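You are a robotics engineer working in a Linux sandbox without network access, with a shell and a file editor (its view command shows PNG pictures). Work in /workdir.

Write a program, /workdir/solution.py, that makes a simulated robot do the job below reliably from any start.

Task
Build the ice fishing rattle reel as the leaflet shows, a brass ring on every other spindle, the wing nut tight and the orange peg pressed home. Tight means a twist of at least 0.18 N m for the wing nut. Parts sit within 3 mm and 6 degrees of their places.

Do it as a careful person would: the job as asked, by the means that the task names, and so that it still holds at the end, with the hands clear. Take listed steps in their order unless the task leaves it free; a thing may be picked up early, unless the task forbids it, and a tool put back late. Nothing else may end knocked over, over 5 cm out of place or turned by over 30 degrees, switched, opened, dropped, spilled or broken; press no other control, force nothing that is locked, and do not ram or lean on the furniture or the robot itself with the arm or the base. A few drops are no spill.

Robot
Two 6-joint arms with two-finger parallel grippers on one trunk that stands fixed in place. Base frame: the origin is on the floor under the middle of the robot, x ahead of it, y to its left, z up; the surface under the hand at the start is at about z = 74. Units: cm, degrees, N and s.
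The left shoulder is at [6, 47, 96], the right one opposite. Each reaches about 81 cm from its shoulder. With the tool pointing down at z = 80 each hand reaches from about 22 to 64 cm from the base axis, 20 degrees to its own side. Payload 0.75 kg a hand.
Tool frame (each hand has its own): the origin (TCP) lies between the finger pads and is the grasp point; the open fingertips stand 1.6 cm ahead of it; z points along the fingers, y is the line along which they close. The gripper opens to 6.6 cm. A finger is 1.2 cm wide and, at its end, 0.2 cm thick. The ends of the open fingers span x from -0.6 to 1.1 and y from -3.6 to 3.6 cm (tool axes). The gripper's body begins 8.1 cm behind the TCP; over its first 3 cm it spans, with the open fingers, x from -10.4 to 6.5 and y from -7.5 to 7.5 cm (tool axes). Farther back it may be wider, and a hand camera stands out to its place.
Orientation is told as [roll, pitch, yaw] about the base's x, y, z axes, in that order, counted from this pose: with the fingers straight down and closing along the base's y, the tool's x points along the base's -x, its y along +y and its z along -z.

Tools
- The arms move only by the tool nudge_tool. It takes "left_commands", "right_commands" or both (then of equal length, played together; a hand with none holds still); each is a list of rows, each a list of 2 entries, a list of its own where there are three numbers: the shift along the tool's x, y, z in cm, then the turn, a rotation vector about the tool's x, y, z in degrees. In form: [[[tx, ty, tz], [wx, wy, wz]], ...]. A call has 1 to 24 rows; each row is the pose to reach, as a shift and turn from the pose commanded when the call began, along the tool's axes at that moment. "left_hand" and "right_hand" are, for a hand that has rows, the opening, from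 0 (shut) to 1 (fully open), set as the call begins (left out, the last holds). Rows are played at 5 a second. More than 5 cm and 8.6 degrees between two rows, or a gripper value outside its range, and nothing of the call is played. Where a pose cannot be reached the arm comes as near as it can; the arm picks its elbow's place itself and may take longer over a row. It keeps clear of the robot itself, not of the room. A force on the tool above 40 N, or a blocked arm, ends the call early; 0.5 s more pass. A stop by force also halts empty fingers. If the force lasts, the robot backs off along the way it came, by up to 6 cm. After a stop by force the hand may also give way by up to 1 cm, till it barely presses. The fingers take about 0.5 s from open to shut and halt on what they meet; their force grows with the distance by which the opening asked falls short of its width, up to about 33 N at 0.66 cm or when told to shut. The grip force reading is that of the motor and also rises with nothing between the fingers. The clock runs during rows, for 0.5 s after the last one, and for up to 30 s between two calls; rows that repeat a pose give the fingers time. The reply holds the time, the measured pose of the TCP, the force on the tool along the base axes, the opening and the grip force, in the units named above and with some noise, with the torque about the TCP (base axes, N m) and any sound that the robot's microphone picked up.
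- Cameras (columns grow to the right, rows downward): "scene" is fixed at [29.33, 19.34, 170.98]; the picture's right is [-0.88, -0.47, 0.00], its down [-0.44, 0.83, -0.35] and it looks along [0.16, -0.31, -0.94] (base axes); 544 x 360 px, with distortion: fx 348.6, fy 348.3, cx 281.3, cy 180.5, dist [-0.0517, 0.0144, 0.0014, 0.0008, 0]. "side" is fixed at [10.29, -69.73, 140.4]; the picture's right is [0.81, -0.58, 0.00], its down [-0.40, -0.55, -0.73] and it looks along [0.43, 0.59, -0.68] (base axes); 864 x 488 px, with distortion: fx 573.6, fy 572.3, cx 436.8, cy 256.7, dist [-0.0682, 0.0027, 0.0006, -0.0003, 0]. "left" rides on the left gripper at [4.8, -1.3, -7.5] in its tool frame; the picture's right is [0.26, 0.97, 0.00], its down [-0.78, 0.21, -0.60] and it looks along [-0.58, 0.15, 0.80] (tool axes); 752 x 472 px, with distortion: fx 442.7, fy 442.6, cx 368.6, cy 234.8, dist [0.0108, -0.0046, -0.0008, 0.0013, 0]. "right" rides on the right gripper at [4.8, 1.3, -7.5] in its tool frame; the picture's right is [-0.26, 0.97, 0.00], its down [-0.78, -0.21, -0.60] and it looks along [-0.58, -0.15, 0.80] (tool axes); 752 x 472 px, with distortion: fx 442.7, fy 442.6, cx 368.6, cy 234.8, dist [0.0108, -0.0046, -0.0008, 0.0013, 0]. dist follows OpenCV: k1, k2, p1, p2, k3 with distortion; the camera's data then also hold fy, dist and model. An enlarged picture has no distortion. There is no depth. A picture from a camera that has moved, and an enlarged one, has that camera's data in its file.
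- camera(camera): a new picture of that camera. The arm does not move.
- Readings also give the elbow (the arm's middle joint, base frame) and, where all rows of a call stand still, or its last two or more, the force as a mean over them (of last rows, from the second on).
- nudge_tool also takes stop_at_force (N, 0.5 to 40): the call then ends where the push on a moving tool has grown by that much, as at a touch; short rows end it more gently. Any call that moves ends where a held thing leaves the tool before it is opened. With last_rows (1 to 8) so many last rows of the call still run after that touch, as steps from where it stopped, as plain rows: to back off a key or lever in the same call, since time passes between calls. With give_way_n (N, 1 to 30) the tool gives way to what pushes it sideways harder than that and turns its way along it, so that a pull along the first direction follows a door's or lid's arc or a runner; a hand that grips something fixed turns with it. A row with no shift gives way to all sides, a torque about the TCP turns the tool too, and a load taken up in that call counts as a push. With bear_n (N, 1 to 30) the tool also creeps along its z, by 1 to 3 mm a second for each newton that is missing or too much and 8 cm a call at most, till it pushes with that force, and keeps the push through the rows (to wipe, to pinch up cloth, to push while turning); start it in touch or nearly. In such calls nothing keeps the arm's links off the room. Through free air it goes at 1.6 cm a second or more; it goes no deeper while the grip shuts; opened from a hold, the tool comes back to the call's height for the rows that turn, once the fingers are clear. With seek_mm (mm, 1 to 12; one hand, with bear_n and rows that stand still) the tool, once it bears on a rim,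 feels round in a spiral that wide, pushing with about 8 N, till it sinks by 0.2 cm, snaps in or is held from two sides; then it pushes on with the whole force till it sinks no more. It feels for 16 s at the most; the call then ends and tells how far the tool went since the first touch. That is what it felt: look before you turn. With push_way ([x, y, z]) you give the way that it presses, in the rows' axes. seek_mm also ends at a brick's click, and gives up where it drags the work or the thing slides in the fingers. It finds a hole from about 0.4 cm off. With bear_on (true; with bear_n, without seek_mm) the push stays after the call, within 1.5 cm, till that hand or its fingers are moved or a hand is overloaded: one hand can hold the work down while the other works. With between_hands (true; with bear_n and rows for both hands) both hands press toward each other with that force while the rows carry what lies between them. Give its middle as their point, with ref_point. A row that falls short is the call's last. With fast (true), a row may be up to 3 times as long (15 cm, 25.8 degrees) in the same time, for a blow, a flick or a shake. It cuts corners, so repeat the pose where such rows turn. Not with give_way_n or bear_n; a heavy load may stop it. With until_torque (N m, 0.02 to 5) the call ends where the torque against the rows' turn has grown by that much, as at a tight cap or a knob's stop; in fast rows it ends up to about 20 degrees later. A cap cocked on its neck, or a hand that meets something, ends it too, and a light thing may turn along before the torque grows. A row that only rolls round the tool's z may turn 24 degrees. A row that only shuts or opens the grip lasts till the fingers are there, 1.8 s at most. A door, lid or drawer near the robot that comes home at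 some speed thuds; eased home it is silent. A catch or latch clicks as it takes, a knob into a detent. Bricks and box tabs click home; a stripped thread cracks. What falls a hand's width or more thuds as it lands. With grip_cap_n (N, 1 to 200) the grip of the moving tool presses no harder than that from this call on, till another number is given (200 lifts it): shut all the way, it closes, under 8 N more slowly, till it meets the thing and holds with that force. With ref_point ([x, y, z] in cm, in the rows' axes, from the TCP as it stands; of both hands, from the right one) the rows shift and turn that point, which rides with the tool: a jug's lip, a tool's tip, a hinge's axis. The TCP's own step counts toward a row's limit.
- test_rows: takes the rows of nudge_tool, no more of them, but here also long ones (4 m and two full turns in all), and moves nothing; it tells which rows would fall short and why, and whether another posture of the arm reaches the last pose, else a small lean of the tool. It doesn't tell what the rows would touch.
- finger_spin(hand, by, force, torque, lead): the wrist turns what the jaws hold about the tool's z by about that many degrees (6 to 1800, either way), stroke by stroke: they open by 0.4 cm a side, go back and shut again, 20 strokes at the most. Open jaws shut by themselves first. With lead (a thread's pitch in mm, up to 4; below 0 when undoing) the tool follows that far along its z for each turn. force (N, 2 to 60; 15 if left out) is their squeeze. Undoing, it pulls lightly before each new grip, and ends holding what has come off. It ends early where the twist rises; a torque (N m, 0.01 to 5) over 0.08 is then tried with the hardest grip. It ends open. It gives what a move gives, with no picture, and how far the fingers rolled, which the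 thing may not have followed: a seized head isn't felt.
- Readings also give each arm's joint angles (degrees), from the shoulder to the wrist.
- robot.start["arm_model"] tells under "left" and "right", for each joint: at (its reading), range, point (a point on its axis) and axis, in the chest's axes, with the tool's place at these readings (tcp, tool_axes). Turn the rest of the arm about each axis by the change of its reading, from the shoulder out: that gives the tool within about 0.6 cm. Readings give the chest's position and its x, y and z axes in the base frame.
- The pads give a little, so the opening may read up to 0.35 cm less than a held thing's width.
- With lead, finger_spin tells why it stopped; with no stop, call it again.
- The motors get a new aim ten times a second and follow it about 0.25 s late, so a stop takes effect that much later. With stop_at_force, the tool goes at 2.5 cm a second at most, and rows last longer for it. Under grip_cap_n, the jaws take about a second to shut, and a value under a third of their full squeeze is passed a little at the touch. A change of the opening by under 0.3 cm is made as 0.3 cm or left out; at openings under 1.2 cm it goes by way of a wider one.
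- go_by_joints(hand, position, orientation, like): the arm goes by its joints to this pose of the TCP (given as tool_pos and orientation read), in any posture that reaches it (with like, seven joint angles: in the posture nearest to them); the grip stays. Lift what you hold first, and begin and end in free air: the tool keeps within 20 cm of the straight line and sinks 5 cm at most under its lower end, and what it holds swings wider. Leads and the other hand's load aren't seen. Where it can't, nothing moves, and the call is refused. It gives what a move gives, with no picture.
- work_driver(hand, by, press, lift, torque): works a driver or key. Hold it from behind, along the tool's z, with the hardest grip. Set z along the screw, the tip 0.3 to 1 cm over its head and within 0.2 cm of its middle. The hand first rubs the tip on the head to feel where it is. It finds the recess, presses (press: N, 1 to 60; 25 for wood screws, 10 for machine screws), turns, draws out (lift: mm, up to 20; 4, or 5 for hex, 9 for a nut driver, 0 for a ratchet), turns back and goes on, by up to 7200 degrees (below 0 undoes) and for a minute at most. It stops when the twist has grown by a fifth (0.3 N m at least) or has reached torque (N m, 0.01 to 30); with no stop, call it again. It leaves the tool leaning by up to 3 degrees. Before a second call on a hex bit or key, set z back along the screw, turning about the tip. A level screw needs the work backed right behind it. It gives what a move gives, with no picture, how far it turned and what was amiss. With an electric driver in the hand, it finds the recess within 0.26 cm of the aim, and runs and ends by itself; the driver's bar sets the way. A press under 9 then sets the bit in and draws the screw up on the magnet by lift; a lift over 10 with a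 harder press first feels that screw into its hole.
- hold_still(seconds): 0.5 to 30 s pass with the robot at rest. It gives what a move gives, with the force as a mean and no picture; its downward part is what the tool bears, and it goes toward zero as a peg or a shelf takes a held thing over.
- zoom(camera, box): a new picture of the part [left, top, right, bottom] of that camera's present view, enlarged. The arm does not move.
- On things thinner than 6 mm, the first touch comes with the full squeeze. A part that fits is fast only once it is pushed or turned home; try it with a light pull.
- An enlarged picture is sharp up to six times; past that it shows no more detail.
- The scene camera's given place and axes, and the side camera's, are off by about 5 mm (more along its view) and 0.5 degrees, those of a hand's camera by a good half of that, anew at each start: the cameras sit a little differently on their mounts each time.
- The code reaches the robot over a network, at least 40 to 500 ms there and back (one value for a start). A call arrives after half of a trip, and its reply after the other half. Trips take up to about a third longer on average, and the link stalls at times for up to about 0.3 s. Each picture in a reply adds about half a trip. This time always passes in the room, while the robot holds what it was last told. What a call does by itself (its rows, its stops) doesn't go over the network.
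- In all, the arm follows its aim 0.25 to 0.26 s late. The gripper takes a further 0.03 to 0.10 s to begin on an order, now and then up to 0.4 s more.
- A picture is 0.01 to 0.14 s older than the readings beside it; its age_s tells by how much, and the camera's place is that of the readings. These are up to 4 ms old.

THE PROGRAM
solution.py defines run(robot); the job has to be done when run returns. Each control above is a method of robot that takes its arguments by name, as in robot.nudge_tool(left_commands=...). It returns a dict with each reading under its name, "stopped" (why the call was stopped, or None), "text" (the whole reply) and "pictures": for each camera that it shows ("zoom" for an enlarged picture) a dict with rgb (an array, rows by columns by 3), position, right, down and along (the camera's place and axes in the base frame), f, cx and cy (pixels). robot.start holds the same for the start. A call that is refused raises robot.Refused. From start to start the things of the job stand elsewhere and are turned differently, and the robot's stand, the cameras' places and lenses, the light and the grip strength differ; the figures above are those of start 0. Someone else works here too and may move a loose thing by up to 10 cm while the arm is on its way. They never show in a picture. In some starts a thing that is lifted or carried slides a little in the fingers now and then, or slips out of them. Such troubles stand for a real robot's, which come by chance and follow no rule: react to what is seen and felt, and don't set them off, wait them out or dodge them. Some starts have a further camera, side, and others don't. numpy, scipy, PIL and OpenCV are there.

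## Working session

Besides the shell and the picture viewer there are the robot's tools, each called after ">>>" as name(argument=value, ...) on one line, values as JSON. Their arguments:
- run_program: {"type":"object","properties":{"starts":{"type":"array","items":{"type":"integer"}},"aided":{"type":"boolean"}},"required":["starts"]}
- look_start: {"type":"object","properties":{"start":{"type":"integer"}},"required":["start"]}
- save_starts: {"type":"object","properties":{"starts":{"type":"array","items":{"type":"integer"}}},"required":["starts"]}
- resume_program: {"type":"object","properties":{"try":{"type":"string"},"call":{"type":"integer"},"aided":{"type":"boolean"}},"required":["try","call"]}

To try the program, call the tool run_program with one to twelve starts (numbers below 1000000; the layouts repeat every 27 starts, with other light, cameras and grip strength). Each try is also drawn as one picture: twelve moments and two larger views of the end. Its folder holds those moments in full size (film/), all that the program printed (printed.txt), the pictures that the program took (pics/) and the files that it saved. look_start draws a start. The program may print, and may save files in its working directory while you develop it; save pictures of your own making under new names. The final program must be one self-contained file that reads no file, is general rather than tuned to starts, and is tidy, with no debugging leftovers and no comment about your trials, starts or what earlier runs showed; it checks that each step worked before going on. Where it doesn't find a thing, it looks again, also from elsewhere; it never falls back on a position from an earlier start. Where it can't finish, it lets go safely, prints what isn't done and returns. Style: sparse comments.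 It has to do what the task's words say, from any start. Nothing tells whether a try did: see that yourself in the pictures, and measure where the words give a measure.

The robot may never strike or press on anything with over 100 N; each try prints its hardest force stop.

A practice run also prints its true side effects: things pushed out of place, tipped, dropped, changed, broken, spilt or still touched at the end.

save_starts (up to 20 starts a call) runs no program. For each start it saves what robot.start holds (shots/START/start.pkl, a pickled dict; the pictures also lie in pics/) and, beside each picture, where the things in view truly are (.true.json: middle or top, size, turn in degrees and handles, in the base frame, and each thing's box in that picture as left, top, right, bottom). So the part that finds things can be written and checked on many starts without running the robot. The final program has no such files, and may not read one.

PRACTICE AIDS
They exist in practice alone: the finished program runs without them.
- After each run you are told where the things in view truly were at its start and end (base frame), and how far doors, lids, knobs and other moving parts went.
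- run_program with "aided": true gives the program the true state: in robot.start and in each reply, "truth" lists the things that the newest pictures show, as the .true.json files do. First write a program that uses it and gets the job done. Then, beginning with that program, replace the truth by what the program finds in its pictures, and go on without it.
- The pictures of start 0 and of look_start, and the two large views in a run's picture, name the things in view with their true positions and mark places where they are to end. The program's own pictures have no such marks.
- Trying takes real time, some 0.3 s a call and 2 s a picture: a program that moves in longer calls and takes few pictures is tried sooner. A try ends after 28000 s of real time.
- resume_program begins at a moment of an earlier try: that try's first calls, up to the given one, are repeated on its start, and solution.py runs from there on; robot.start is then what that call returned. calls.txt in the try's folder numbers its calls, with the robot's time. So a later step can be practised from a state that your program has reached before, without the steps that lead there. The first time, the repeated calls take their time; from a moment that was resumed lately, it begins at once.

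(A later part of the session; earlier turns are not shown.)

```bash
cd /workdir; cat src/80_job.py
```

```text
# ---------------------------------------------------------------- the job

THREAD_START, NUT_SEAT, PITCH = 12.85, 12.1, .125

# The leaflet's steps; the seats are on the reel arm or on its first disc, the cage.
Step = collections.namedtuple('Step', 'name on_cage seats entry drops')
STEPS = [Step('spacer', False, [at_height(2)], 11, [0, 1, 2, 3]),
         Step('disc', False, [at_height(3.2)], 9.8, [.1, .6, 1.2]),
         Step('sleeve', False, [at_height(5.6)], 7.4, [.1, 1, 2]),
         Step('spindle', True, [pose(hole + .1 * UP) for hole in HOLES], .9, [0]),
         Step('ring', True, [pose(hole + UP) for hole in HOLES[::2]], 4.6, [.3, 1, 2, 3]),
         Step('disc', True, [at_height(5.6)], 4.2, [0]),
         Step('washer', False, [at_height(11.2)], 1.8, [.7]),
         Step('collar', False, [at_height(11.6)], 1.4, [.7]),
         Step('wing nut', False, [at_height(THREAD_START)], .15, [0]),
         Step('peg', False, [pose((TAIL, 0, .6))], 1.4, [0])]


class Slot:
    def __init__(self, step, T):
        self.step, self.name, self.T, self.part = step, step.name, T, None


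class Keeper(Hunter):
    """Keeps track of what is on the reel, and of the room around it."""

    def __init__(self, robot):
        super().__init__(robot)
        self.slots = [Slot(step, T) for step in STEPS for T in step.seats]
        self.suspect = None
        self.surveyed = self.calibrated = self.settled = self.audited = False

    def fitted(self, *names):
        return [slot.part for slot in self.slots if slot.part and (slot.name in names or not names)]

    def spare(self):
        """The parts that are in sight and not fitted."""
        return [t for t in self.things if t not in self.fitted() + self.holders and not t.lost()]

    def open_slots(self):
        """Those of the first step that is not done."""
        empty = [slot for slot in self.slots if not slot.part]
        return [slot for slot in empty if slot.step is empty[0].step]

    def seat(self, slot):
        return Seat(self.cage if slot.step.on_cage else self.base, slot.T)

    def seated(self, part, slot):
        T = inv(self.seat(slot).at()) @ part.at()
        return np.linalg.norm(T[:2, 3]) < .35 and T[2, 3] < (1.25 if part.name == 'peg' else .22) and lean(T) < 5 * DEG

    def fill(self, slot, part):
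        slot.part = part
        self.cage = self.cage or (part if part.name == 'disc' else None)

    def vacate(self, part):
        for slot in self.slots:
            slot.part = None if slot.part is part else slot.part

    def seats_for(self, part):
        """The free seats on which a lost part may be."""
        seats = [self.seat(slot) for slot in self.open_slots() if slot.name == part.name]
        if part.name == 'ring' and self.cage:
            seats = [Seat(self.cage, pose(hole + UP)) for hole in HOLES]
        if part.name == 'wing nut' and seats:
            seats += [Seat(self.base, at_height(NUT_SEAT + z)) for z in (.4, 0)]
        seats += [part.home] * bool(part.home)
        if part.name == 'spindle':
            leans = [pose(R=expm(a * DEG * heading(k * 2 * np.pi / n))) for a, n in ((9, 6), (17, 12)) for k in range(n)]
            seats += [Seat(seat.parent, seat.T @ at_height(.5) @ T @ at_height(-.4)) for seat in seats for T in leans]
        return [seat for seat in seats if all(np.linalg.norm(seat.place() - t.place()) > 1 for t in self.parts[part.name])]

    def survey(self):
        """Empties the hand and finds out where everything is."""
        self.let_go()
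        self.use(None)
        before = {t: t.at() for t in self.things}
        overview = self.overview()
        doubtful = self.take_stock(*overview)
        if self.suspect and self.suspect not in doubtful and np.linalg.norm(self.suspect.place() - before[self.suspect][:3, 3]) < 1:
            doubtful.append(self.suspect)
        refuted = self.spot(*overview, self.things)
        for thing in doubtful:
            if not thing.lost() and not self.verify(thing) and not self.may_be_hidden(thing):
                thing.lose()
                self.vacate(thing)
                refuted.append(thing)
        for _ in range(2):
            refuted = refuted and self.spot(*overview, refuted)
        self.comb(self.holders)
        if self.base.lost():
            raise Trouble('the reel arm is not to be seen')
        if np.abs(offset(before[self.base], self.base.at()) * [1, 1, 0, 0, 0, 10]).max() > 1.5:
            self.settled = False
        if self.cage:
            self.cage.loosen(spread(0, 0, .1, 6))
        for part in self.loose():
            if part.lost() and part.last is not None and part not in self.holders:
                self.hunt(part, self.seats_for(part))
        self.comb(self.things)
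        for part, slot in itertools.product(self.spare(), self.open_slots()):
            if part.name == slot.name and self.base in part.hosts() and self.seated(part, slot):
                self.fill(slot, part)
        self.surveyed, self.audited, self.suspect = True, False, None

    def may_be_hidden(self, thing):
        """A fallen disc may lie on a holder."""
        return thing in self.holders and any(disc.lost() or disc in self.spare() and disc.raised() for disc in self.parts['disc'])

    def calibrate(self):
        """Each arm looks at the reel arm from two sides, which tells how its joints err."""
        for arm in sorted(self.arms, key=lambda arm: arm is self.nearest_arm(self.base.place())):
            for turn, tilt in ((.8, 0), (-.8, 25)):
                if not self.inspect(arm, apply(self.base.at(), [4, 0, 4]), 28, [self.base], turn, tilt * DEG)[0]:
                    raise Trouble('the reel arm is not where it was', self.base)
        self.calibrated = True

    def audit(self):
        """Makes sure, while the cage is open, that every spindle and ring is still in its place."""
        slots = [slot for slot in self.slots if slot.part and slot.name in ('spindle', 'ring')]
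        doubts = dict.fromkeys(slots if len(self.fitted('disc')) == 1 else [], 0)
        arm = self.nearest_arm(self.base.place())
        for turn, tilt in ((0, 15), (1.1, 20), (-1.1, 20), (0, -10)):
            if not doubts:
                break
            for slot in doubts:
                slot.part.loosen(spread(.02, .08, 1.5, 0))
            found = self.inspect(arm, self.cage.place() + 3 * UP, 24, [self.cage] + [s.part for s in doubts], turn, tilt * DEG)
            for slot, seen in zip(list(doubts), found[1:]):
                doubts[slot] += seen or self.shown(arm.first, arm.camera, slot.part) > 1.5
                if seen and self.seated(slot.part, slot):
                    del doubts[slot]
            TRACE('note', '  audit', [(s.name, n) for s, n in doubts.items()], level=1)
        for slot, count in doubts.items():
            if count > 1:
                part, slot.part = slot.part, None
                if self.seated(part, slot):
                    part.lose()
                raise Trouble(f'a {part.name} has left its place')
        self.audited = True

    def strays(self):
        """Loose parts that have come to rest on the reel."""
        return [t for t in self.spare() if t.parent is None and t.raised()
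                and gaps(apply(t.at(), t.shape.skin), self.whole(self.base), self.base.at()).min() < .8]

    def clear(self):
        """Takes a fallen part off the reel, and before it any spindle that keeps the fingers from it."""
        stray = max(self.strays(), key=lambda t: t.place()[2] + 9 * (t.name == 'disc'))
        near = sorted(self.fitted('spindle'), key=lambda t: gaps(apply(t.at(), t.shape.skin), stray.shape, stray.at()).min())
        self.audited = False
        for part in [stray] + near[:3 * (len(self.fitted('disc')) == 1)]:
            try:
                if self.shift(part, self.base.at()):
                    return
            finally:
                if self.base not in part.hosts():
                    self.vacate(part)
        raise Trouble(f'the fallen {stray.name} cannot be reached', stray)

    def outlook(self, part, site):
        """Gives the cost of using a part from where a double of it lies, once the reel stands at the site."""
        scene = dict(but=[part, self.base, *self.fitted()], more=[(FINISHED, site)])
        if part.name == 'peg':
            return prospects(self, part, Target(site @ STEPS[-1].seats[0], entry=STEPS[-1].entry), **scene)
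        return functools.partial(easiest_pick, self, **scene)

    def choose_site(self):
        """Where to build the reel: what cannot be moved stays within reach, and an arm can bring the peg."""
        spare, peg = [t for t in self.spare() if self.base not in t.hosts()], self.parts['peg'][0]
        stuck = functools.cache(lambda t: t.parent is not None or easiest_pick(self, t, spare) == np.inf)
        movable = [t for t in spare if not stuck(t)]
        but = [self.base, *self.fitted(), *spare]
        ease = functools.cache(lambda t, *arms: easiest_pick(self, t, but, arms=arms or None))
        best, tried = (np.inf, self.base.at()), []
        for cost, site in sites(self):
            if cost + 1 > best[0] or len(tried) > 80:
                break
            if any(np.linalg.norm(offset(site, other) * [1, 1, 0, 0, 0, 9]) < 2 for other in tried):
                continue
            tried.append(site)
            more = [(FINISHED, site)]
            if peg in spare:
                puts = easiest_puts(self, peg, Target(site @ STEPS[-1].seats[0], entry=STEPS[-1].entry), but, more)
                cost += min(put + min(ease(peg, arm) / 2, DETOUR) for arm, put in puts.items())
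            for t in spare:
                if cost < best[0] and stuck(t) and ease(t) < np.inf and gaps(t.place(), FINISHED, site) < 14:
                    cost += .8 * over(easiest_pick(self, t, but, more), ease(t))
            if cost < best[0] and (self.stands_at(site) or plan(self, self.base, Target(site, period=2 * np.pi), movable).arm):
                best = cost, site
        TRACE('note', 'SITE', best[1][:2, 3], round(yaw_of(best[1]) / DEG), 'from', self.base.place()[:2], round(yaw_of(self.base.at()) / DEG), 'cost %.1f' % best[0], 'tried', len(tried))
        return best[1], movable

    def stands_at(self, site):
        return np.abs(offset(site, self.base.at())).max() < .05

    def settle_reel(self):
        site, movable = self.choose_site()
        stays = self.stands_at(site)
        for part in movable:
            gap = gaps(apply(part.at(), part.shape.skin), FINISHED, site).min()
            if gap < 12:
                outlook = self.outlook(part, site)
                if gap < 1.2 and not stays or outlook(part) > easiest_pick(self, part) + 3 + DETOUR * (part.name == 'peg'):
                    self.shift(part, site, lambda double: min(outlook(double), 30))
        if not stays:
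            way = plan(self, self.base, Target(site, period=2 * np.pi))
            others = [apply(t.at(), t.shape.skin) for t in self.things if self.base not in t.hosts()]
            if not way.arm or gaps(np.vstack(others), BOARD, site).min() < .6:
                raise Trouble('the reel arm cannot be moved')
            self.carry_reel(site, way)
            self.jostle()
            if not self.verify(self.base):
                raise Trouble('the reel arm is not where it was put', self.base)
        self.settled, self.audited = True, False


class Builder(Keeper):
    def __init__(self, robot):
        super().__init__(robot)
        self.tight = self.home = False

    def next_task(self):
        for due, task in ((not self.surveyed, self.survey), (not self.calibrated, self.calibrate),
                          (self.strays(), self.clear), (self.wedged(), self.straighten),
                          (not self.settled and not self.tight, self.settle_reel), (not self.audited, self.audit),
                          (self.fitted('wing nut') and not self.tight, self.screw_down),
                          (self.open_slots(), self.mount), (not self.home, self.push_home)):
            if due:
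                return task

    def undone(self):
        left = collections.Counter(slot.name for slot in self.slots if not slot.part)
        return ([f'{name} ({count} to fit)' for name, count in left.items()]
                + ['tightening the wing nut'] * (not self.tight) + ['pressing the peg home'] * (not self.home))

    def build(self):
        for arm in self.arms:
            self.find_fingers(arm, arm.first)
            self.park(arm)
        self.work()

    def work(self):
        best, patience = -1, 0
        while task := self.next_task():
            if len(self.fitted()) + self.tight > best:
                best, patience = len(self.fitted()) + self.tight, 30
            if patience <= 0:
                raise Trouble('too many attempts have failed')
            patience -= 1
            try:
                TRACE('check', self, task)
                task()
            except Trouble as trouble:
                print(f'{trouble}; looking again')
                self.surveyed, self.suspect = False, trouble.suspect or self.suspect
                for arm in self.arms:
                    self.belief.loosen(arm.slots, arm.DOUBT * .1)
        self.use(None)

    def marks(self, slot):
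        """The things by which a seat is found."""
        discs, spindles, place = self.fitted('disc'), self.fitted('spindle'), self.seat(slot).place()
        return {'ring': discs + [t for t in spindles if np.linalg.norm((t.place() - place)[:2]) < 1],
                'disc': discs + [self.base] + spindles, 'peg': [self.base]}.get(slot.name, discs[-1:] + [self.base])

    def choose(self):
        """The plan, the part, its slot and the target to go on with."""
        slots = self.open_slots()
        step, parts = slots[0].step, [t for t in self.spare() if t.name == slots[0].name]
        if not parts:
            raise Trouble(f'no {step.name} is to be seen')
        arm = self.nearest_arm(parts[0].place())
        parts.sort(key=lambda t: np.linalg.norm(t.place() - (arm.shoulder if t.parent is self.rack else self.base.place())))
        slots.sort(key=lambda slot: -np.linalg.norm(self.seat(slot).place() - arm.shoulder))
        ways = [(part, part.lie @ flip, slot) for part in parts[:3] for slot in slots[:2]
                for flip in part.shape.flips[:1 + part.lying()]]
        best = None
        for part, part.lie, slot in ways:
            target = Target(self.seat(slot).at(), STANDING, part.period if step.on_cage else 0, step.entry, step.drops)
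            way = plan(self, part, target)
            if not best or way.cost < best[0].cost:
                best = way, part, slot, target, part.lie
                TRACE('keep')
            if way.cost < 3:
                break
        TRACE('kept')
        way, part, slot, target, part.lie = best
        return way, part, slot, target

    def mount(self):
        """Puts the next part on."""
        way, part, slot, target = self.choose()
        if way.cost > DETOUR and self.shift(part, self.base.at(), prospects(self, part, target), way.cost - 2):
            return
        if not way.arm:
            self.settled = False
            raise Trouble(f'there is no way to put the {part.name} on', part)
        arm, step, marks = way.arm, slot.step, self.marks(slot)
        seat = Seat(self.seat(slot).parent, slot.T @ pose(R=rz(way.turn)))
        TRACE('note', 'MOUNT', LOG['plan'], level=1)
        self.use(arm)
        shoulder = arm.shoulder * [1, -1, 1]
        if part.name == 'disc' and np.linalg.norm(part.place() - shoulder) > np.linalg.norm(seat.place() - shoulder):
            self.post(seat.place() + step.entry * UP)
        self.pick(part, way)
        if part.name == 'wing nut':
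            self.start_nut(arm, seat, marks)
        else:
            self.enter(arm, seat, step.entry, min(step.entry - way.drop + .05, .85), marks)
        if part.name == 'peg':
            self.press(arm, 14)
        elif step.entry - way.drop > 1:
            self.slide_down(arm, seat, step, way.drop)
        self.leave(arm, slot, seat)

    def wedged(self):
        """Spindles that stand askew in a hole of the cage, each with that hole's slot."""
        return [(part, slot) for part in self.spare() for slot in self.open_slots()
                if part.name == slot.name == 'spindle' and part.parent is self.cage
                and np.linalg.norm(part.place() - self.seat(slot).place()) < .8]

    def straighten(self):
        """Stands a wedged spindle up and lowers it; pulled at, it would take the disc along."""
        part, slot = self.wedged()[0]
        seat = Seat(self.cage, slot.T @ pose(R=rz(yaw_of(part.local()))))
        way, height = plan(self, part, Target(seat.at(), period=2 * np.pi)), offset(seat.at(), part.at())[2]
        if not way.arm:
            raise Trouble('the wedged spindle cannot be reached', part)
        self.pick(part, way, lift=0)
        self.lower(way.arm, seat, height, .3, free=False)
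        self.lower(way.arm, seat, -.05, .3, free=False)
        self.leave(way.arm, slot, seat)

    def leave(self, arm, slot, seat):
        """Lets the held part go on its seat, and sees that it is down."""
        part = arm.load
        self.release(arm, seat.parent, seat.T, spread(.04, .3, 1.5, 3 if part.period else 0))
        self.jostle()
        self.dismiss()
        height = self.confirm(arm, part, slot)
        self.fill(slot, part)
        self.home = part.name == 'peg' and arm.snapped and height < .25
        self.audited = all(slot.name != 'disc' for slot in self.open_slots())

    def slide_down(self, arm, seat, step, height):
        """Lowers a part that has entered; the second disc is rocked if it does not take the spindles at once."""
        if step.entry - height > 2.5:
            self.lower(arm, seat, height + 1.4, .8, free=False)
        for turn in (0, 4, -4, 0):
            short = self.lower(arm, Seat(seat, pose(R=rz(turn * DEG))), height, .4, free=False)[2]
            if short < .4 or not (step.name == 'disc' and step.on_cage):
                return
        raise Trouble('the disc does not go onto the spindles')

    def confirm(self, arm, part, slot):
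        """Sees that the part is down on its seat, and gives how high over it."""
        seat, seen = self.seat(slot), False
        for turn, tilt in ((0, 20), (.9, 30), (-.9, 30)):
            if self.inspect(arm, seat.place() + UP, 20, [part, *self.marks(slot)], turn, tilt * DEG)[0]:
                height = offset(seat.at(), part.at())[2]
                TRACE('note', '  seated', part.name, offset(seat.at(), part.at())[:3], round(lean(inv(seat.at()) @ part.at()) / DEG, 1), level=1)
                seen = height > -.25
                if seen and self.seated(part, slot):
                    return height
                part.loosen(spread(.03, .2, 1.5, 0))
        if not seen:
            part.lose()
            self.vacate(part)
        raise Trouble(f'the {part.name} is not down on its seat', part)

    def start_nut(self, arm, seat, marks):
        """Sets the nut on the axle's tip so lightly that the thread takes it."""
        correction = np.zeros(3)
        for _ in range(5):
            self.hover(arm, seat, .15, marks)
            bias = self.line_up(arm, seat, .7)
            self.lower(arm, seat, -.2, .3, bias + correction, free=False)
            self.jostle()
            self.look_in_hand(arm, marks)
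            miss = arm.load.place() - seat.place()
            TRACE('note', '  nut start', miss, level=1)
            if miss[2] < .15 and np.linalg.norm(miss[:2]) < (.17 if miss[2] < .04 else .1):
                seat.T = upright(0, 0, THREAD_START, yaw_of(inv(self.base.at()) @ arm.load.at()))
                return
            correction -= .6 * miss.clip(-.2, .2)
            self.lower(arm, seat, 1.6, .5, free=False)
        raise Trouble('the wing nut did not take the thread')

    def press(self, arm, most):
        """Pushes down, harder and harder, till something snaps home."""
        arm.snapped, q = False, arm.aimed()
        for force in np.arange(3, most + 1, 1.5):
            stopped = arm.play([q + arm.springs(-force * UP)] * 3)
            TRACE('note', '  press', force, arm.reply[arm.side + '_wrist_force'][2], arm.snapped, level=1)
            if stopped or arm.snapped:
                break
        if not stopped:
            arm.play([q + arm.springs(-force / 2 * UP)] * 2)

    def push_home(self):
        """Presses on the peg's head with the shut fingers."""
        slot = self.slots[-1]
        peg, head = slot.part, apply(slot.part.at(), PEG.high * UP)
        arm = self.nearest_arm(head)
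        around, radial = Obstacles(self, head, [peg]), bearing(head - arm.shoulder)
        attitudes = [(facing(radial + a, t), abs(np.sin(t))) for t in TILTS for a in np.arange(-6, 7) * SPIN]
        pushes = [pose(head + .5 * slant * UP - R @ FINGERTIP, R) for R, slant in attitudes]
        push = inv(peg.at()) @ min(pushes, key=lambda T: strain(arm, T, aloft(T)) + around.cost(T, 0) + 9 * (1 + T[2, 2]))
        self.use(arm)
        self.travel(arm, backed(peg.at() @ push, 5), opening=FULL_OPENING / 2)
        if not self.see(arm, peg, self.base)[0]:
            raise Trouble('the peg is not where it was', peg)
        T = peg.at() @ push
        arm.glide(shifted(T, 1.2 * UP), .8, opening=0)
        arm.glide(shifted(T, -.2 * UP), .4, free=False)
        self.press(arm, 30)
        arm.glide(shifted(T, 3 * UP), .8, free=False)
        peg.loosen(spread(.02, .4, 1, 0))
        self.jostle()
        self.home = self.confirm(arm, peg, slot) < .25

    def watch_nut(self, arm, nut):
        """Gives the nut's height on the axle."""
        disc = self.fitted('disc')[-1]
        self.base.loosen(spread(.25, 0, 0, 2))
        self.cage.loosen(spread(0, 0, .1, 6))
        nut.loosen(spread(.02, .12, 1, 10))
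        if not (np.linalg.norm(arm.tip() - nut.place()) < 3 and all(self.see(arm, nut, disc))):
            if not any(all(self.inspect(arm, nut.place(), 18, [nut, disc], turn)) for turn in (0, .9)):
                nut.loosen(spread(0, .2, 0, 60))
                raise Trouble('the wing nut is not where it was', nut)
        TRACE('note', '  nut at', nut.local()[:3, 3], 'base', self.base.place()[:2], level=1)
        return nut.local()[2, 3]

    def grip_nut(self, arm, nut, bias, force):
        """Takes the nut from above between its wings and leans on it, so that the reel cannot turn along."""
        goal = apply(self.base.at(), (nut.local()[2, 3] + .35) * UP)
        for _ in range(4):
            q = arm.joints(pose(goal + bias + 1.6 * UP, facing(yaw_of(nut.at()), 0)))
            q[5] = wrap(q[5] + 75 * DEG, np.pi) - 75 * DEG
            above = shifted(arm.at(q), UP)
            if np.linalg.norm(arm.tip() - goal) > 2.5:
                self.travel(arm, shifted(above, 2 * UP), opening=5.6)
            high = arm.joints(above)
            arm.follow([np.r_[high[:5], arm.q[5]], high] + arm.line(above, arm.at(q), .4), opening=5.6)
            miss = apply(arm.at(), 1.6 * UP) - goal
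            bias -= .5 * miss
            TRACE('note', '    land', miss, level=1.2)
            if abs(miss[2]) < .3 and np.linalg.norm(miss[:2]) < .35:
                break
        q, push = arm.aimed(), arm.springs(-force * UP)
        arm.play([q] * 4 + [q + push / 2, q + push], 0)
        if not 1.25 < arm.width < 1.85:
            nut.loosen(spread(0, .2, 0, 60))
            raise Trouble('the fingers did not close on the wing nut', nut)
        return push

    def tighten(self, arm):
        """Turns in small steps till the wrist reads a safe margin over the twist that is asked for."""
        twists = [0.] * 7
        while arm.q[5] < 140 * DEG and len(twists) < 44:
            if arm.roll((6 if twists[-1] < .25 else 4) * DEG, 2 * DEG):
                return False
            twists.append(arm.reply[arm.side + '_ft_torque'][2])
            if twists[-1] > .46 or min(twists[-2:]) > .36 or min(twists[-7:]) > .28:
                TRACE('note', '  tight', twists[7:], level=1)
                return True
        TRACE('note', '  not tight', twists[7:], level=1)
        return False

    def screw_down(self):
        nut = self.fitted('wing nut')[0]
        arm, bias, seated = self.nearest_arm(nut.place()), np.zeros(3), False
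        if np.linalg.norm((nut.place() - arm.shoulder)[:2]) > 57.5:
            raise Trouble('the reel stands too far away for turning the nut')
        self.use(arm)
        for stroke in range(30):
            if stroke % 3 == 0 or seated:
                seated &= self.watch_nut(arm, nut) < NUT_SEAT + .25
            push, start = self.grip_nut(arm, nut, bias, 10 if seated else 8), arm.q[5]
            tight = seated and self.tighten(arm)
            if seated:
                arm.roll(-2 * DEG, 2 * DEG)
            else:
                seated = bool(arm.roll(100 * DEG - start, 12 * DEG, until_torque=.14))
            turn = arm.q[5] - start
            TRACE('note', '  stroke', stroke, round(turn / DEG), arm.width, arm.reply[arm.side + '_ft_torque'][2], seated, level=1.2)
            height = max(NUT_SEAT, nut.local()[2, 3] - PITCH * turn / (2 * np.pi))
            nut.put(self.base, upright(0, 0, height, yaw_of(nut.local()) - turn + 25 * DEG * seated),
                    spread(.02, .1, 1, 20 if seated else 6))
            if arm.aim is not None:
                arm.play([arm.aimed() - push / 2, arm.aimed() - push])
            if seated or stroke % 3 == 2:
                arm.grip(5.6, rows=2)
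            if tight and self.watch_nut(arm, nut) < NUT_SEAT + .2:
                self.tight = True
                return self.find_tail()
        raise Trouble('the wing nut did not come tight')

    def find_tail(self):
        """The reel may have turned along with the nut."""
        for thing in (self.base, self.cage, *self.fitted('wing nut')):
            thing.loosen(spread(0, 0, 0, 20))
        for turn in (.6, -.6):
            tail = apply(self.base.at(), [11, 0, 2])
            if not self.inspect(self.nearest_arm(tail), tail, 28, [self.base], turn, 0)[0]:
                raise Trouble('the reel has turned', self.base)
            TRACE('note', '  tail', round(yaw_of(self.base.at()) / DEG, 1), round(self.belief.P[self.base.slots[5], self.base.slots[5]] ** .5 / DEG, 2), level=1)
```

```bash
cd /workdir; for s in 340 341 339; do echo == $s; grep -n -E "tight|stroke|nut at|looking again|tail" runs/056_start$s/log.txt | tail -22 | cut -c1-330; done; ls runs/056_start340 | head -50
```

```text
== 340
198:  stroke 1 180 1.54 0.05 False
200:  stroke 2 179 1.59 0.05 False
201:  nut at [ 0.   -0.01 12.7 ] base [ 43.08 -11.24]
203:  stroke 3 179 1.54 0.03 False
205:  stroke 4 179 1.59 0.06 False
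208:  stroke 5 181 1.52 0.01 False
209:  nut at [ 0.   -0.   12.52] base [ 43.1  -11.23]
211:  stroke 6 178 1.56 0.06 False
213:  stroke 7 180 1.54 0.03 False
215:  stroke 8 180 1.59 0.04 False
216:  nut at [ 0.    0.01 12.33] base [ 43.11 -11.19]
218:  stroke 9 179 1.56 0.05 False
220:  stroke 10 180 1.56 0.05 False
222:  stroke 11 180 1.56 0.09 False
223:  nut at [-0.    0.02 12.15] base [ 43.13 -11.19]
225:  stroke 12 49 1.54 -0.13 True
226:  nut at [ 0.    0.01 12.1 ] base [ 43.19 -11.15]
228:  tight [0.1, 0.09, 0.19, 0.19, 0.19, 0.21, 0.23, 0.24, 0.09, 0.12, 0.14, 0.15, 0.11, 0.14, 0.13, 0.17, 0.15, 0.2, 0.21, 0.18, 0.21, 0.21, 0.17, 0.19, 0.2, 0.23, 0.26, 0.24, 0.28, 0.24, 0.55]
229:  stroke 13 178 1.66 0.34 True
230:  nut at [-0.    0.02 12.13] base [ 43.04 -11.02]
231:  tail 95.4 0.34
232:  tail 95.3 0.29
== 341
196:  stroke 3 193 1.6 0.0 False
198:  stroke 4 180 1.56 0.02 False
202:  stroke 5 180 1.52 0.05 False
203:  nut at [-0.   -0.   12.56] base [30.28 -0.91]
205:  stroke 6 180 1.56 0.04 False
207:  stroke 7 180 1.56 0.04 False
209:  stroke 8 179 1.64 0.14 False
210:  nut at [-0.01 -0.01 12.35] base [30.03 -1.34]
212:  stroke 9 194 1.52 0.03 False
214:  stroke 10 181 1.6 -0.02 False
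216:  stroke 11 179 1.56 0.06 False
217:  nut at [-0.01 -0.01 12.17] base [30.06 -1.31]
219:  stroke 12 71 1.6 -0.1 True
220:  nut at [-0.01  0.   12.13] base [30.05 -1.34]
222:  not tight [0.07, -0.04, 0.11, 0.09, 0.1, 0.1, 0.12, 0.13, 0.12, 0.17, 0.17, 0.13, 0.15, 0.19, 0.17, 0.18, 0.16, 0.2, 0.2, 0.23, 0.12, 0.21, 0.19, 0.22, 0.25, 0.24, 0.26, 0.26, 0.38]
223:  stroke 13 165 1.64 0.2 True
224:  nut at [-0.01 -0.02 12.15] base [30.06 -1.35]
226:  tight [0.06, 0.04, 0.13, 0.21, 0.21, 0.24, 0.25, 0.56]
227:  stroke 14 42 1.64 0.39 True
228:  nut at [-0.01 -0.   12.1 ] base [30.01 -1.38]
229:  tail -9.7 0.32
230:  tail -9.6 0.27
== 339
192:  stroke 1 180 1.67 0.01 False
194:  stroke 2 179 1.6 0.04 False
195:  nut at [-0.01  0.   12.67] base [41.13 -6.1 ]
197:  stroke 3 180 1.6 0.04 False
199:  stroke 4 180 1.65 0.06 False
201:  stroke 5 181 1.64 0.05 False
202:  nut at [-0.01 -0.   12.48] base [40.95 -6.27]
204:  stroke 6 179 1.64 0.07 False
206:  stroke 7 181 1.67 0.01 False
208:  stroke 8 179 1.62 0.01 False
209:  nut at [-0.   -0.   12.28] base [40.69 -6.5 ]
211:  stroke 9 179 1.61 -0.01 False
213:  stroke 10 180 1.64 0.05 False
215:  stroke 11 179 1.62 0.08 False
216:  nut at [ 0.04 -0.01 12.14] base [40.45 -6.67]
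218:  stroke 12 143 1.64 -0.13 True
219:  nut at [ 0.02  0.01 12.06] base [40.36 -6.87]
221:  tight [0.01, 0.06, 0.14, 0.16, 0.16, 0.21, 0.17, 0.17, 0.17, 0.19, 0.23, 0.22, 0.48]
222:  stroke 13 75 1.67 0.3 True
223:  nut at [ 0.01 -0.02 12.13] base [40.39 -6.85]
224:  tail -144.4 0.34
225:  tail -144.5 0.29
LOG.pkl
calls.txt
ck_105.pkl
ck_118.pkl
ck_131.pkl
ck_14.pkl
ck_144.pkl
ck_161.pkl
ck_174.pkl
ck_188.pkl
ck_204.pkl
ck_217.pkl
ck_237.pkl
ck_239.pkl
ck_24.pkl
ck_262.pkl
ck_280.pkl
ck_295.pkl
ck_310.pkl
ck_39.pkl
ck_4.pkl
ck_419.pkl
ck_57.pkl
ck_75.pkl
ck_92.pkl
film
film.png
log.txt
over1.jpg
over1.pkl
pics
pre022.pkl
pre025.pkl
pre048.pkl
printed.txt
see001.jpg
see002.jpg
see003.jpg
see004.jpg
see005.jpg
see006.jpg
see007.jpg
see008.jpg
see009.jpg
see010.jpg
see011.jpg
see012.jpg
see013.jpg
see014.jpg
see015.jpg
```

```bash
cd /workdir; cat runs/056_start340/printed.txt | cut -c1-1500 | tail -20; for s in 339 340 341 342 343 344 345 346 347 348 349 350; do echo == $s; grep -E "SITE|tight|tail" runs/056_start$s/log.txt | cut -c1-260; done
```

```text
  tight [0.1, 0.09, 0.19, 0.19, 0.19, 0.21, 0.23, 0.24, 0.09, 0.12, 0.14, 0.15, 0.11, 0.14, 0.13, 0.17, 0.15, 0.2, 0.21, 0.18, 0.21, 0.21, 0.17, 0.19,
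The rattle reel is built.  t 1002 calls 446 pics 77
== 339
SITE [41. -7.] -144 from [52.33  0.61] -144 cost 7.4 tried 1
  tight [0.01, 0.06, 0.14, 0.16, 0.16, 0.21, 0.17, 0.17, 0.17, 0.19, 0.23, 0.22, 0.48]
  tail -144.4 0.34
  tail -144.5 0.29
== 340
SITE [ 43.45 -10.  ] 108 from [ 46.82 -11.8 ] 93 cost 5.1 tried 8
  tight [0.1, 0.09, 0.19, 0.19, 0.19, 0.21, 0.23, 0.24, 0.09, 0.12, 0.14, 0.15, 0.11, 0.14, 0.13, 0.17, 0.15, 0.2, 0.21, 0.18, 0.21, 0.21, 0.17, 0.19, 0.2, 0.23, 0.26, 0.24, 0.28, 0.24, 0.55]
  tail 95.4 0.34
  tail 95.3 0.29
== 341
SITE [30.36 -1.  ] -9 from [45.54 -0.42] -9 cost 4.5 tried 1
  not tight [0.07, -0.04, 0.11, 0.09, 0.1, 0.1, 0.12, 0.13, 0.12, 0.17, 0.17, 0.13, 0.15, 0.19, 0.17, 0.18, 0.16, 0.2, 0.2, 0.23, 0.12, 0.21, 0.19, 0.22, 0.25, 0.24, 0.26, 0.26, 0.38]
  tight [0.06, 0.04, 0.13, 0.21, 0.21, 0.24, 0.25, 0.56]
  tail -9.7 0.32
  tail -9.6 0.27
== 342
SITE [30.36  6.  ] -24 from [48.02  2.24] 96 cost 5.8 tried 4
  tight [0.07, 0.05, 0.16, 0.2, 0.17, 0.11, 0.24, 0.22, 0.26, 0.31, 0.29, 0.32, 0.35, 0.39, 0.43]
  tail -18.3 0.36
  tail -18.3 0.28
== 343
SITE [38.64  6.  ] -130 from [51.11 -1.49] -175 cost 4.0 tried 21
  tight [0.14, 0.08, 0.11, 0.19, 0.23, 0.25, 0.26, 0.25, 0.26, 0.25, 0.19, 0.15, 0.27, 0.31, 0.3, 0.35, 0.35, 0.4, 0.45]
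  tail -132.6 0.31
  tail -132.5 0.25
== 344
SITE [36.55  5.  ] 15 from [43.25 14.94] -90 cost 7.5 tried 10
  tight [0.15, 0.1, 0.18, 0.22, 0.18, 0.27, 0.23, 0.23, 0.15, 0.27, 0.28, 0.33, 0.36, 0.39, 0.42]
  tail 14.9 0.36
  tail 14.9 0.28
== 345
SITE [38.18  3.  ] -100 from [47.26  3.21] -175 cost 4.7 tried 9
  tight [0.1, 0.09, 0.13, 0.18, 0.19, 0.23, 0.2, 0.23, 0.25, 0.29, 0.32, 0.34, 0.37, 0.36, 0.42, 0.43]
  tail -92.9 0.32
  tail -92.9 0.26
== 346
SITE [39.91 -6.  ] 121 from [ 58.58 -12.59] 121 cost 4.4 tried 7
  tight [0.13, 0.12, 0.16, 0.2, 0.17, 0.2, 0.22, 0.28, 0.23, 0.31, 0.31, 0.34, 0.36, 0.37, 0.32, 0.43]
  tail 123.3 0.32
  tail 123.2 0.25
== 347
SITE [39.55  6.  ] -91 from [52.5  -1.54] 179 cost 6.8 tried 3
  tight [0.16, 0.09, 0.14, 0.2, 0.22, 0.2, 0.29, 0.24, 0.22, 0.15, 0.29, 0.29, 0.34, 0.32, 0.39, 0.38]
  tail -81.0 0.29
  tail -80.9 0.24
== 348
SITE [34.82  8.  ] 120 from [53.36  7.08] 180 cost 5.7 tried 2
SITE [40.82  7.  ] 104 from [34.99  8.14] 119 cost 8.0 tried 33
  tight [0.15, 0.09, 0.15, 0.2, 0.24, 0.23, 0.27, 0.2, 0.2, 0.29, 0.3, 0.3, 0.37, 0.37]
  tail 104.3 0.32
  tail 104.4 0.28
== 349
SITE [40.82 -8.  ] 104 from [39.95 -7.08] 89 cost 4.9 tried 27
  tight [0.15, 0.06, 0.13, 0.17, 0.2, 0.22, 0.28, 0.24, 0.31, 0.25, 0.28, 0.33, 0.33, 0.35, 0.41, 0.39]
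  tail 101.6 0.3
  tail 101.6 0.25
== 350
SITE [36.45 -6.  ] -91 from [54.55 16.69] -91 cost 6.9 tried 11
SITE [36.45 -9.  ] -91 from [54.55 16.69] -91 cost 5.4 tried 8
  tight [0.14, 0.15, 0.18, 0.23, 0.24, 0.23, 0.26, 0.32, 0.23, 0.35, 0.35, 0.33, 0.44, 0.49]
  tail -89.5 0.28
  tail -89.5 0.24
```

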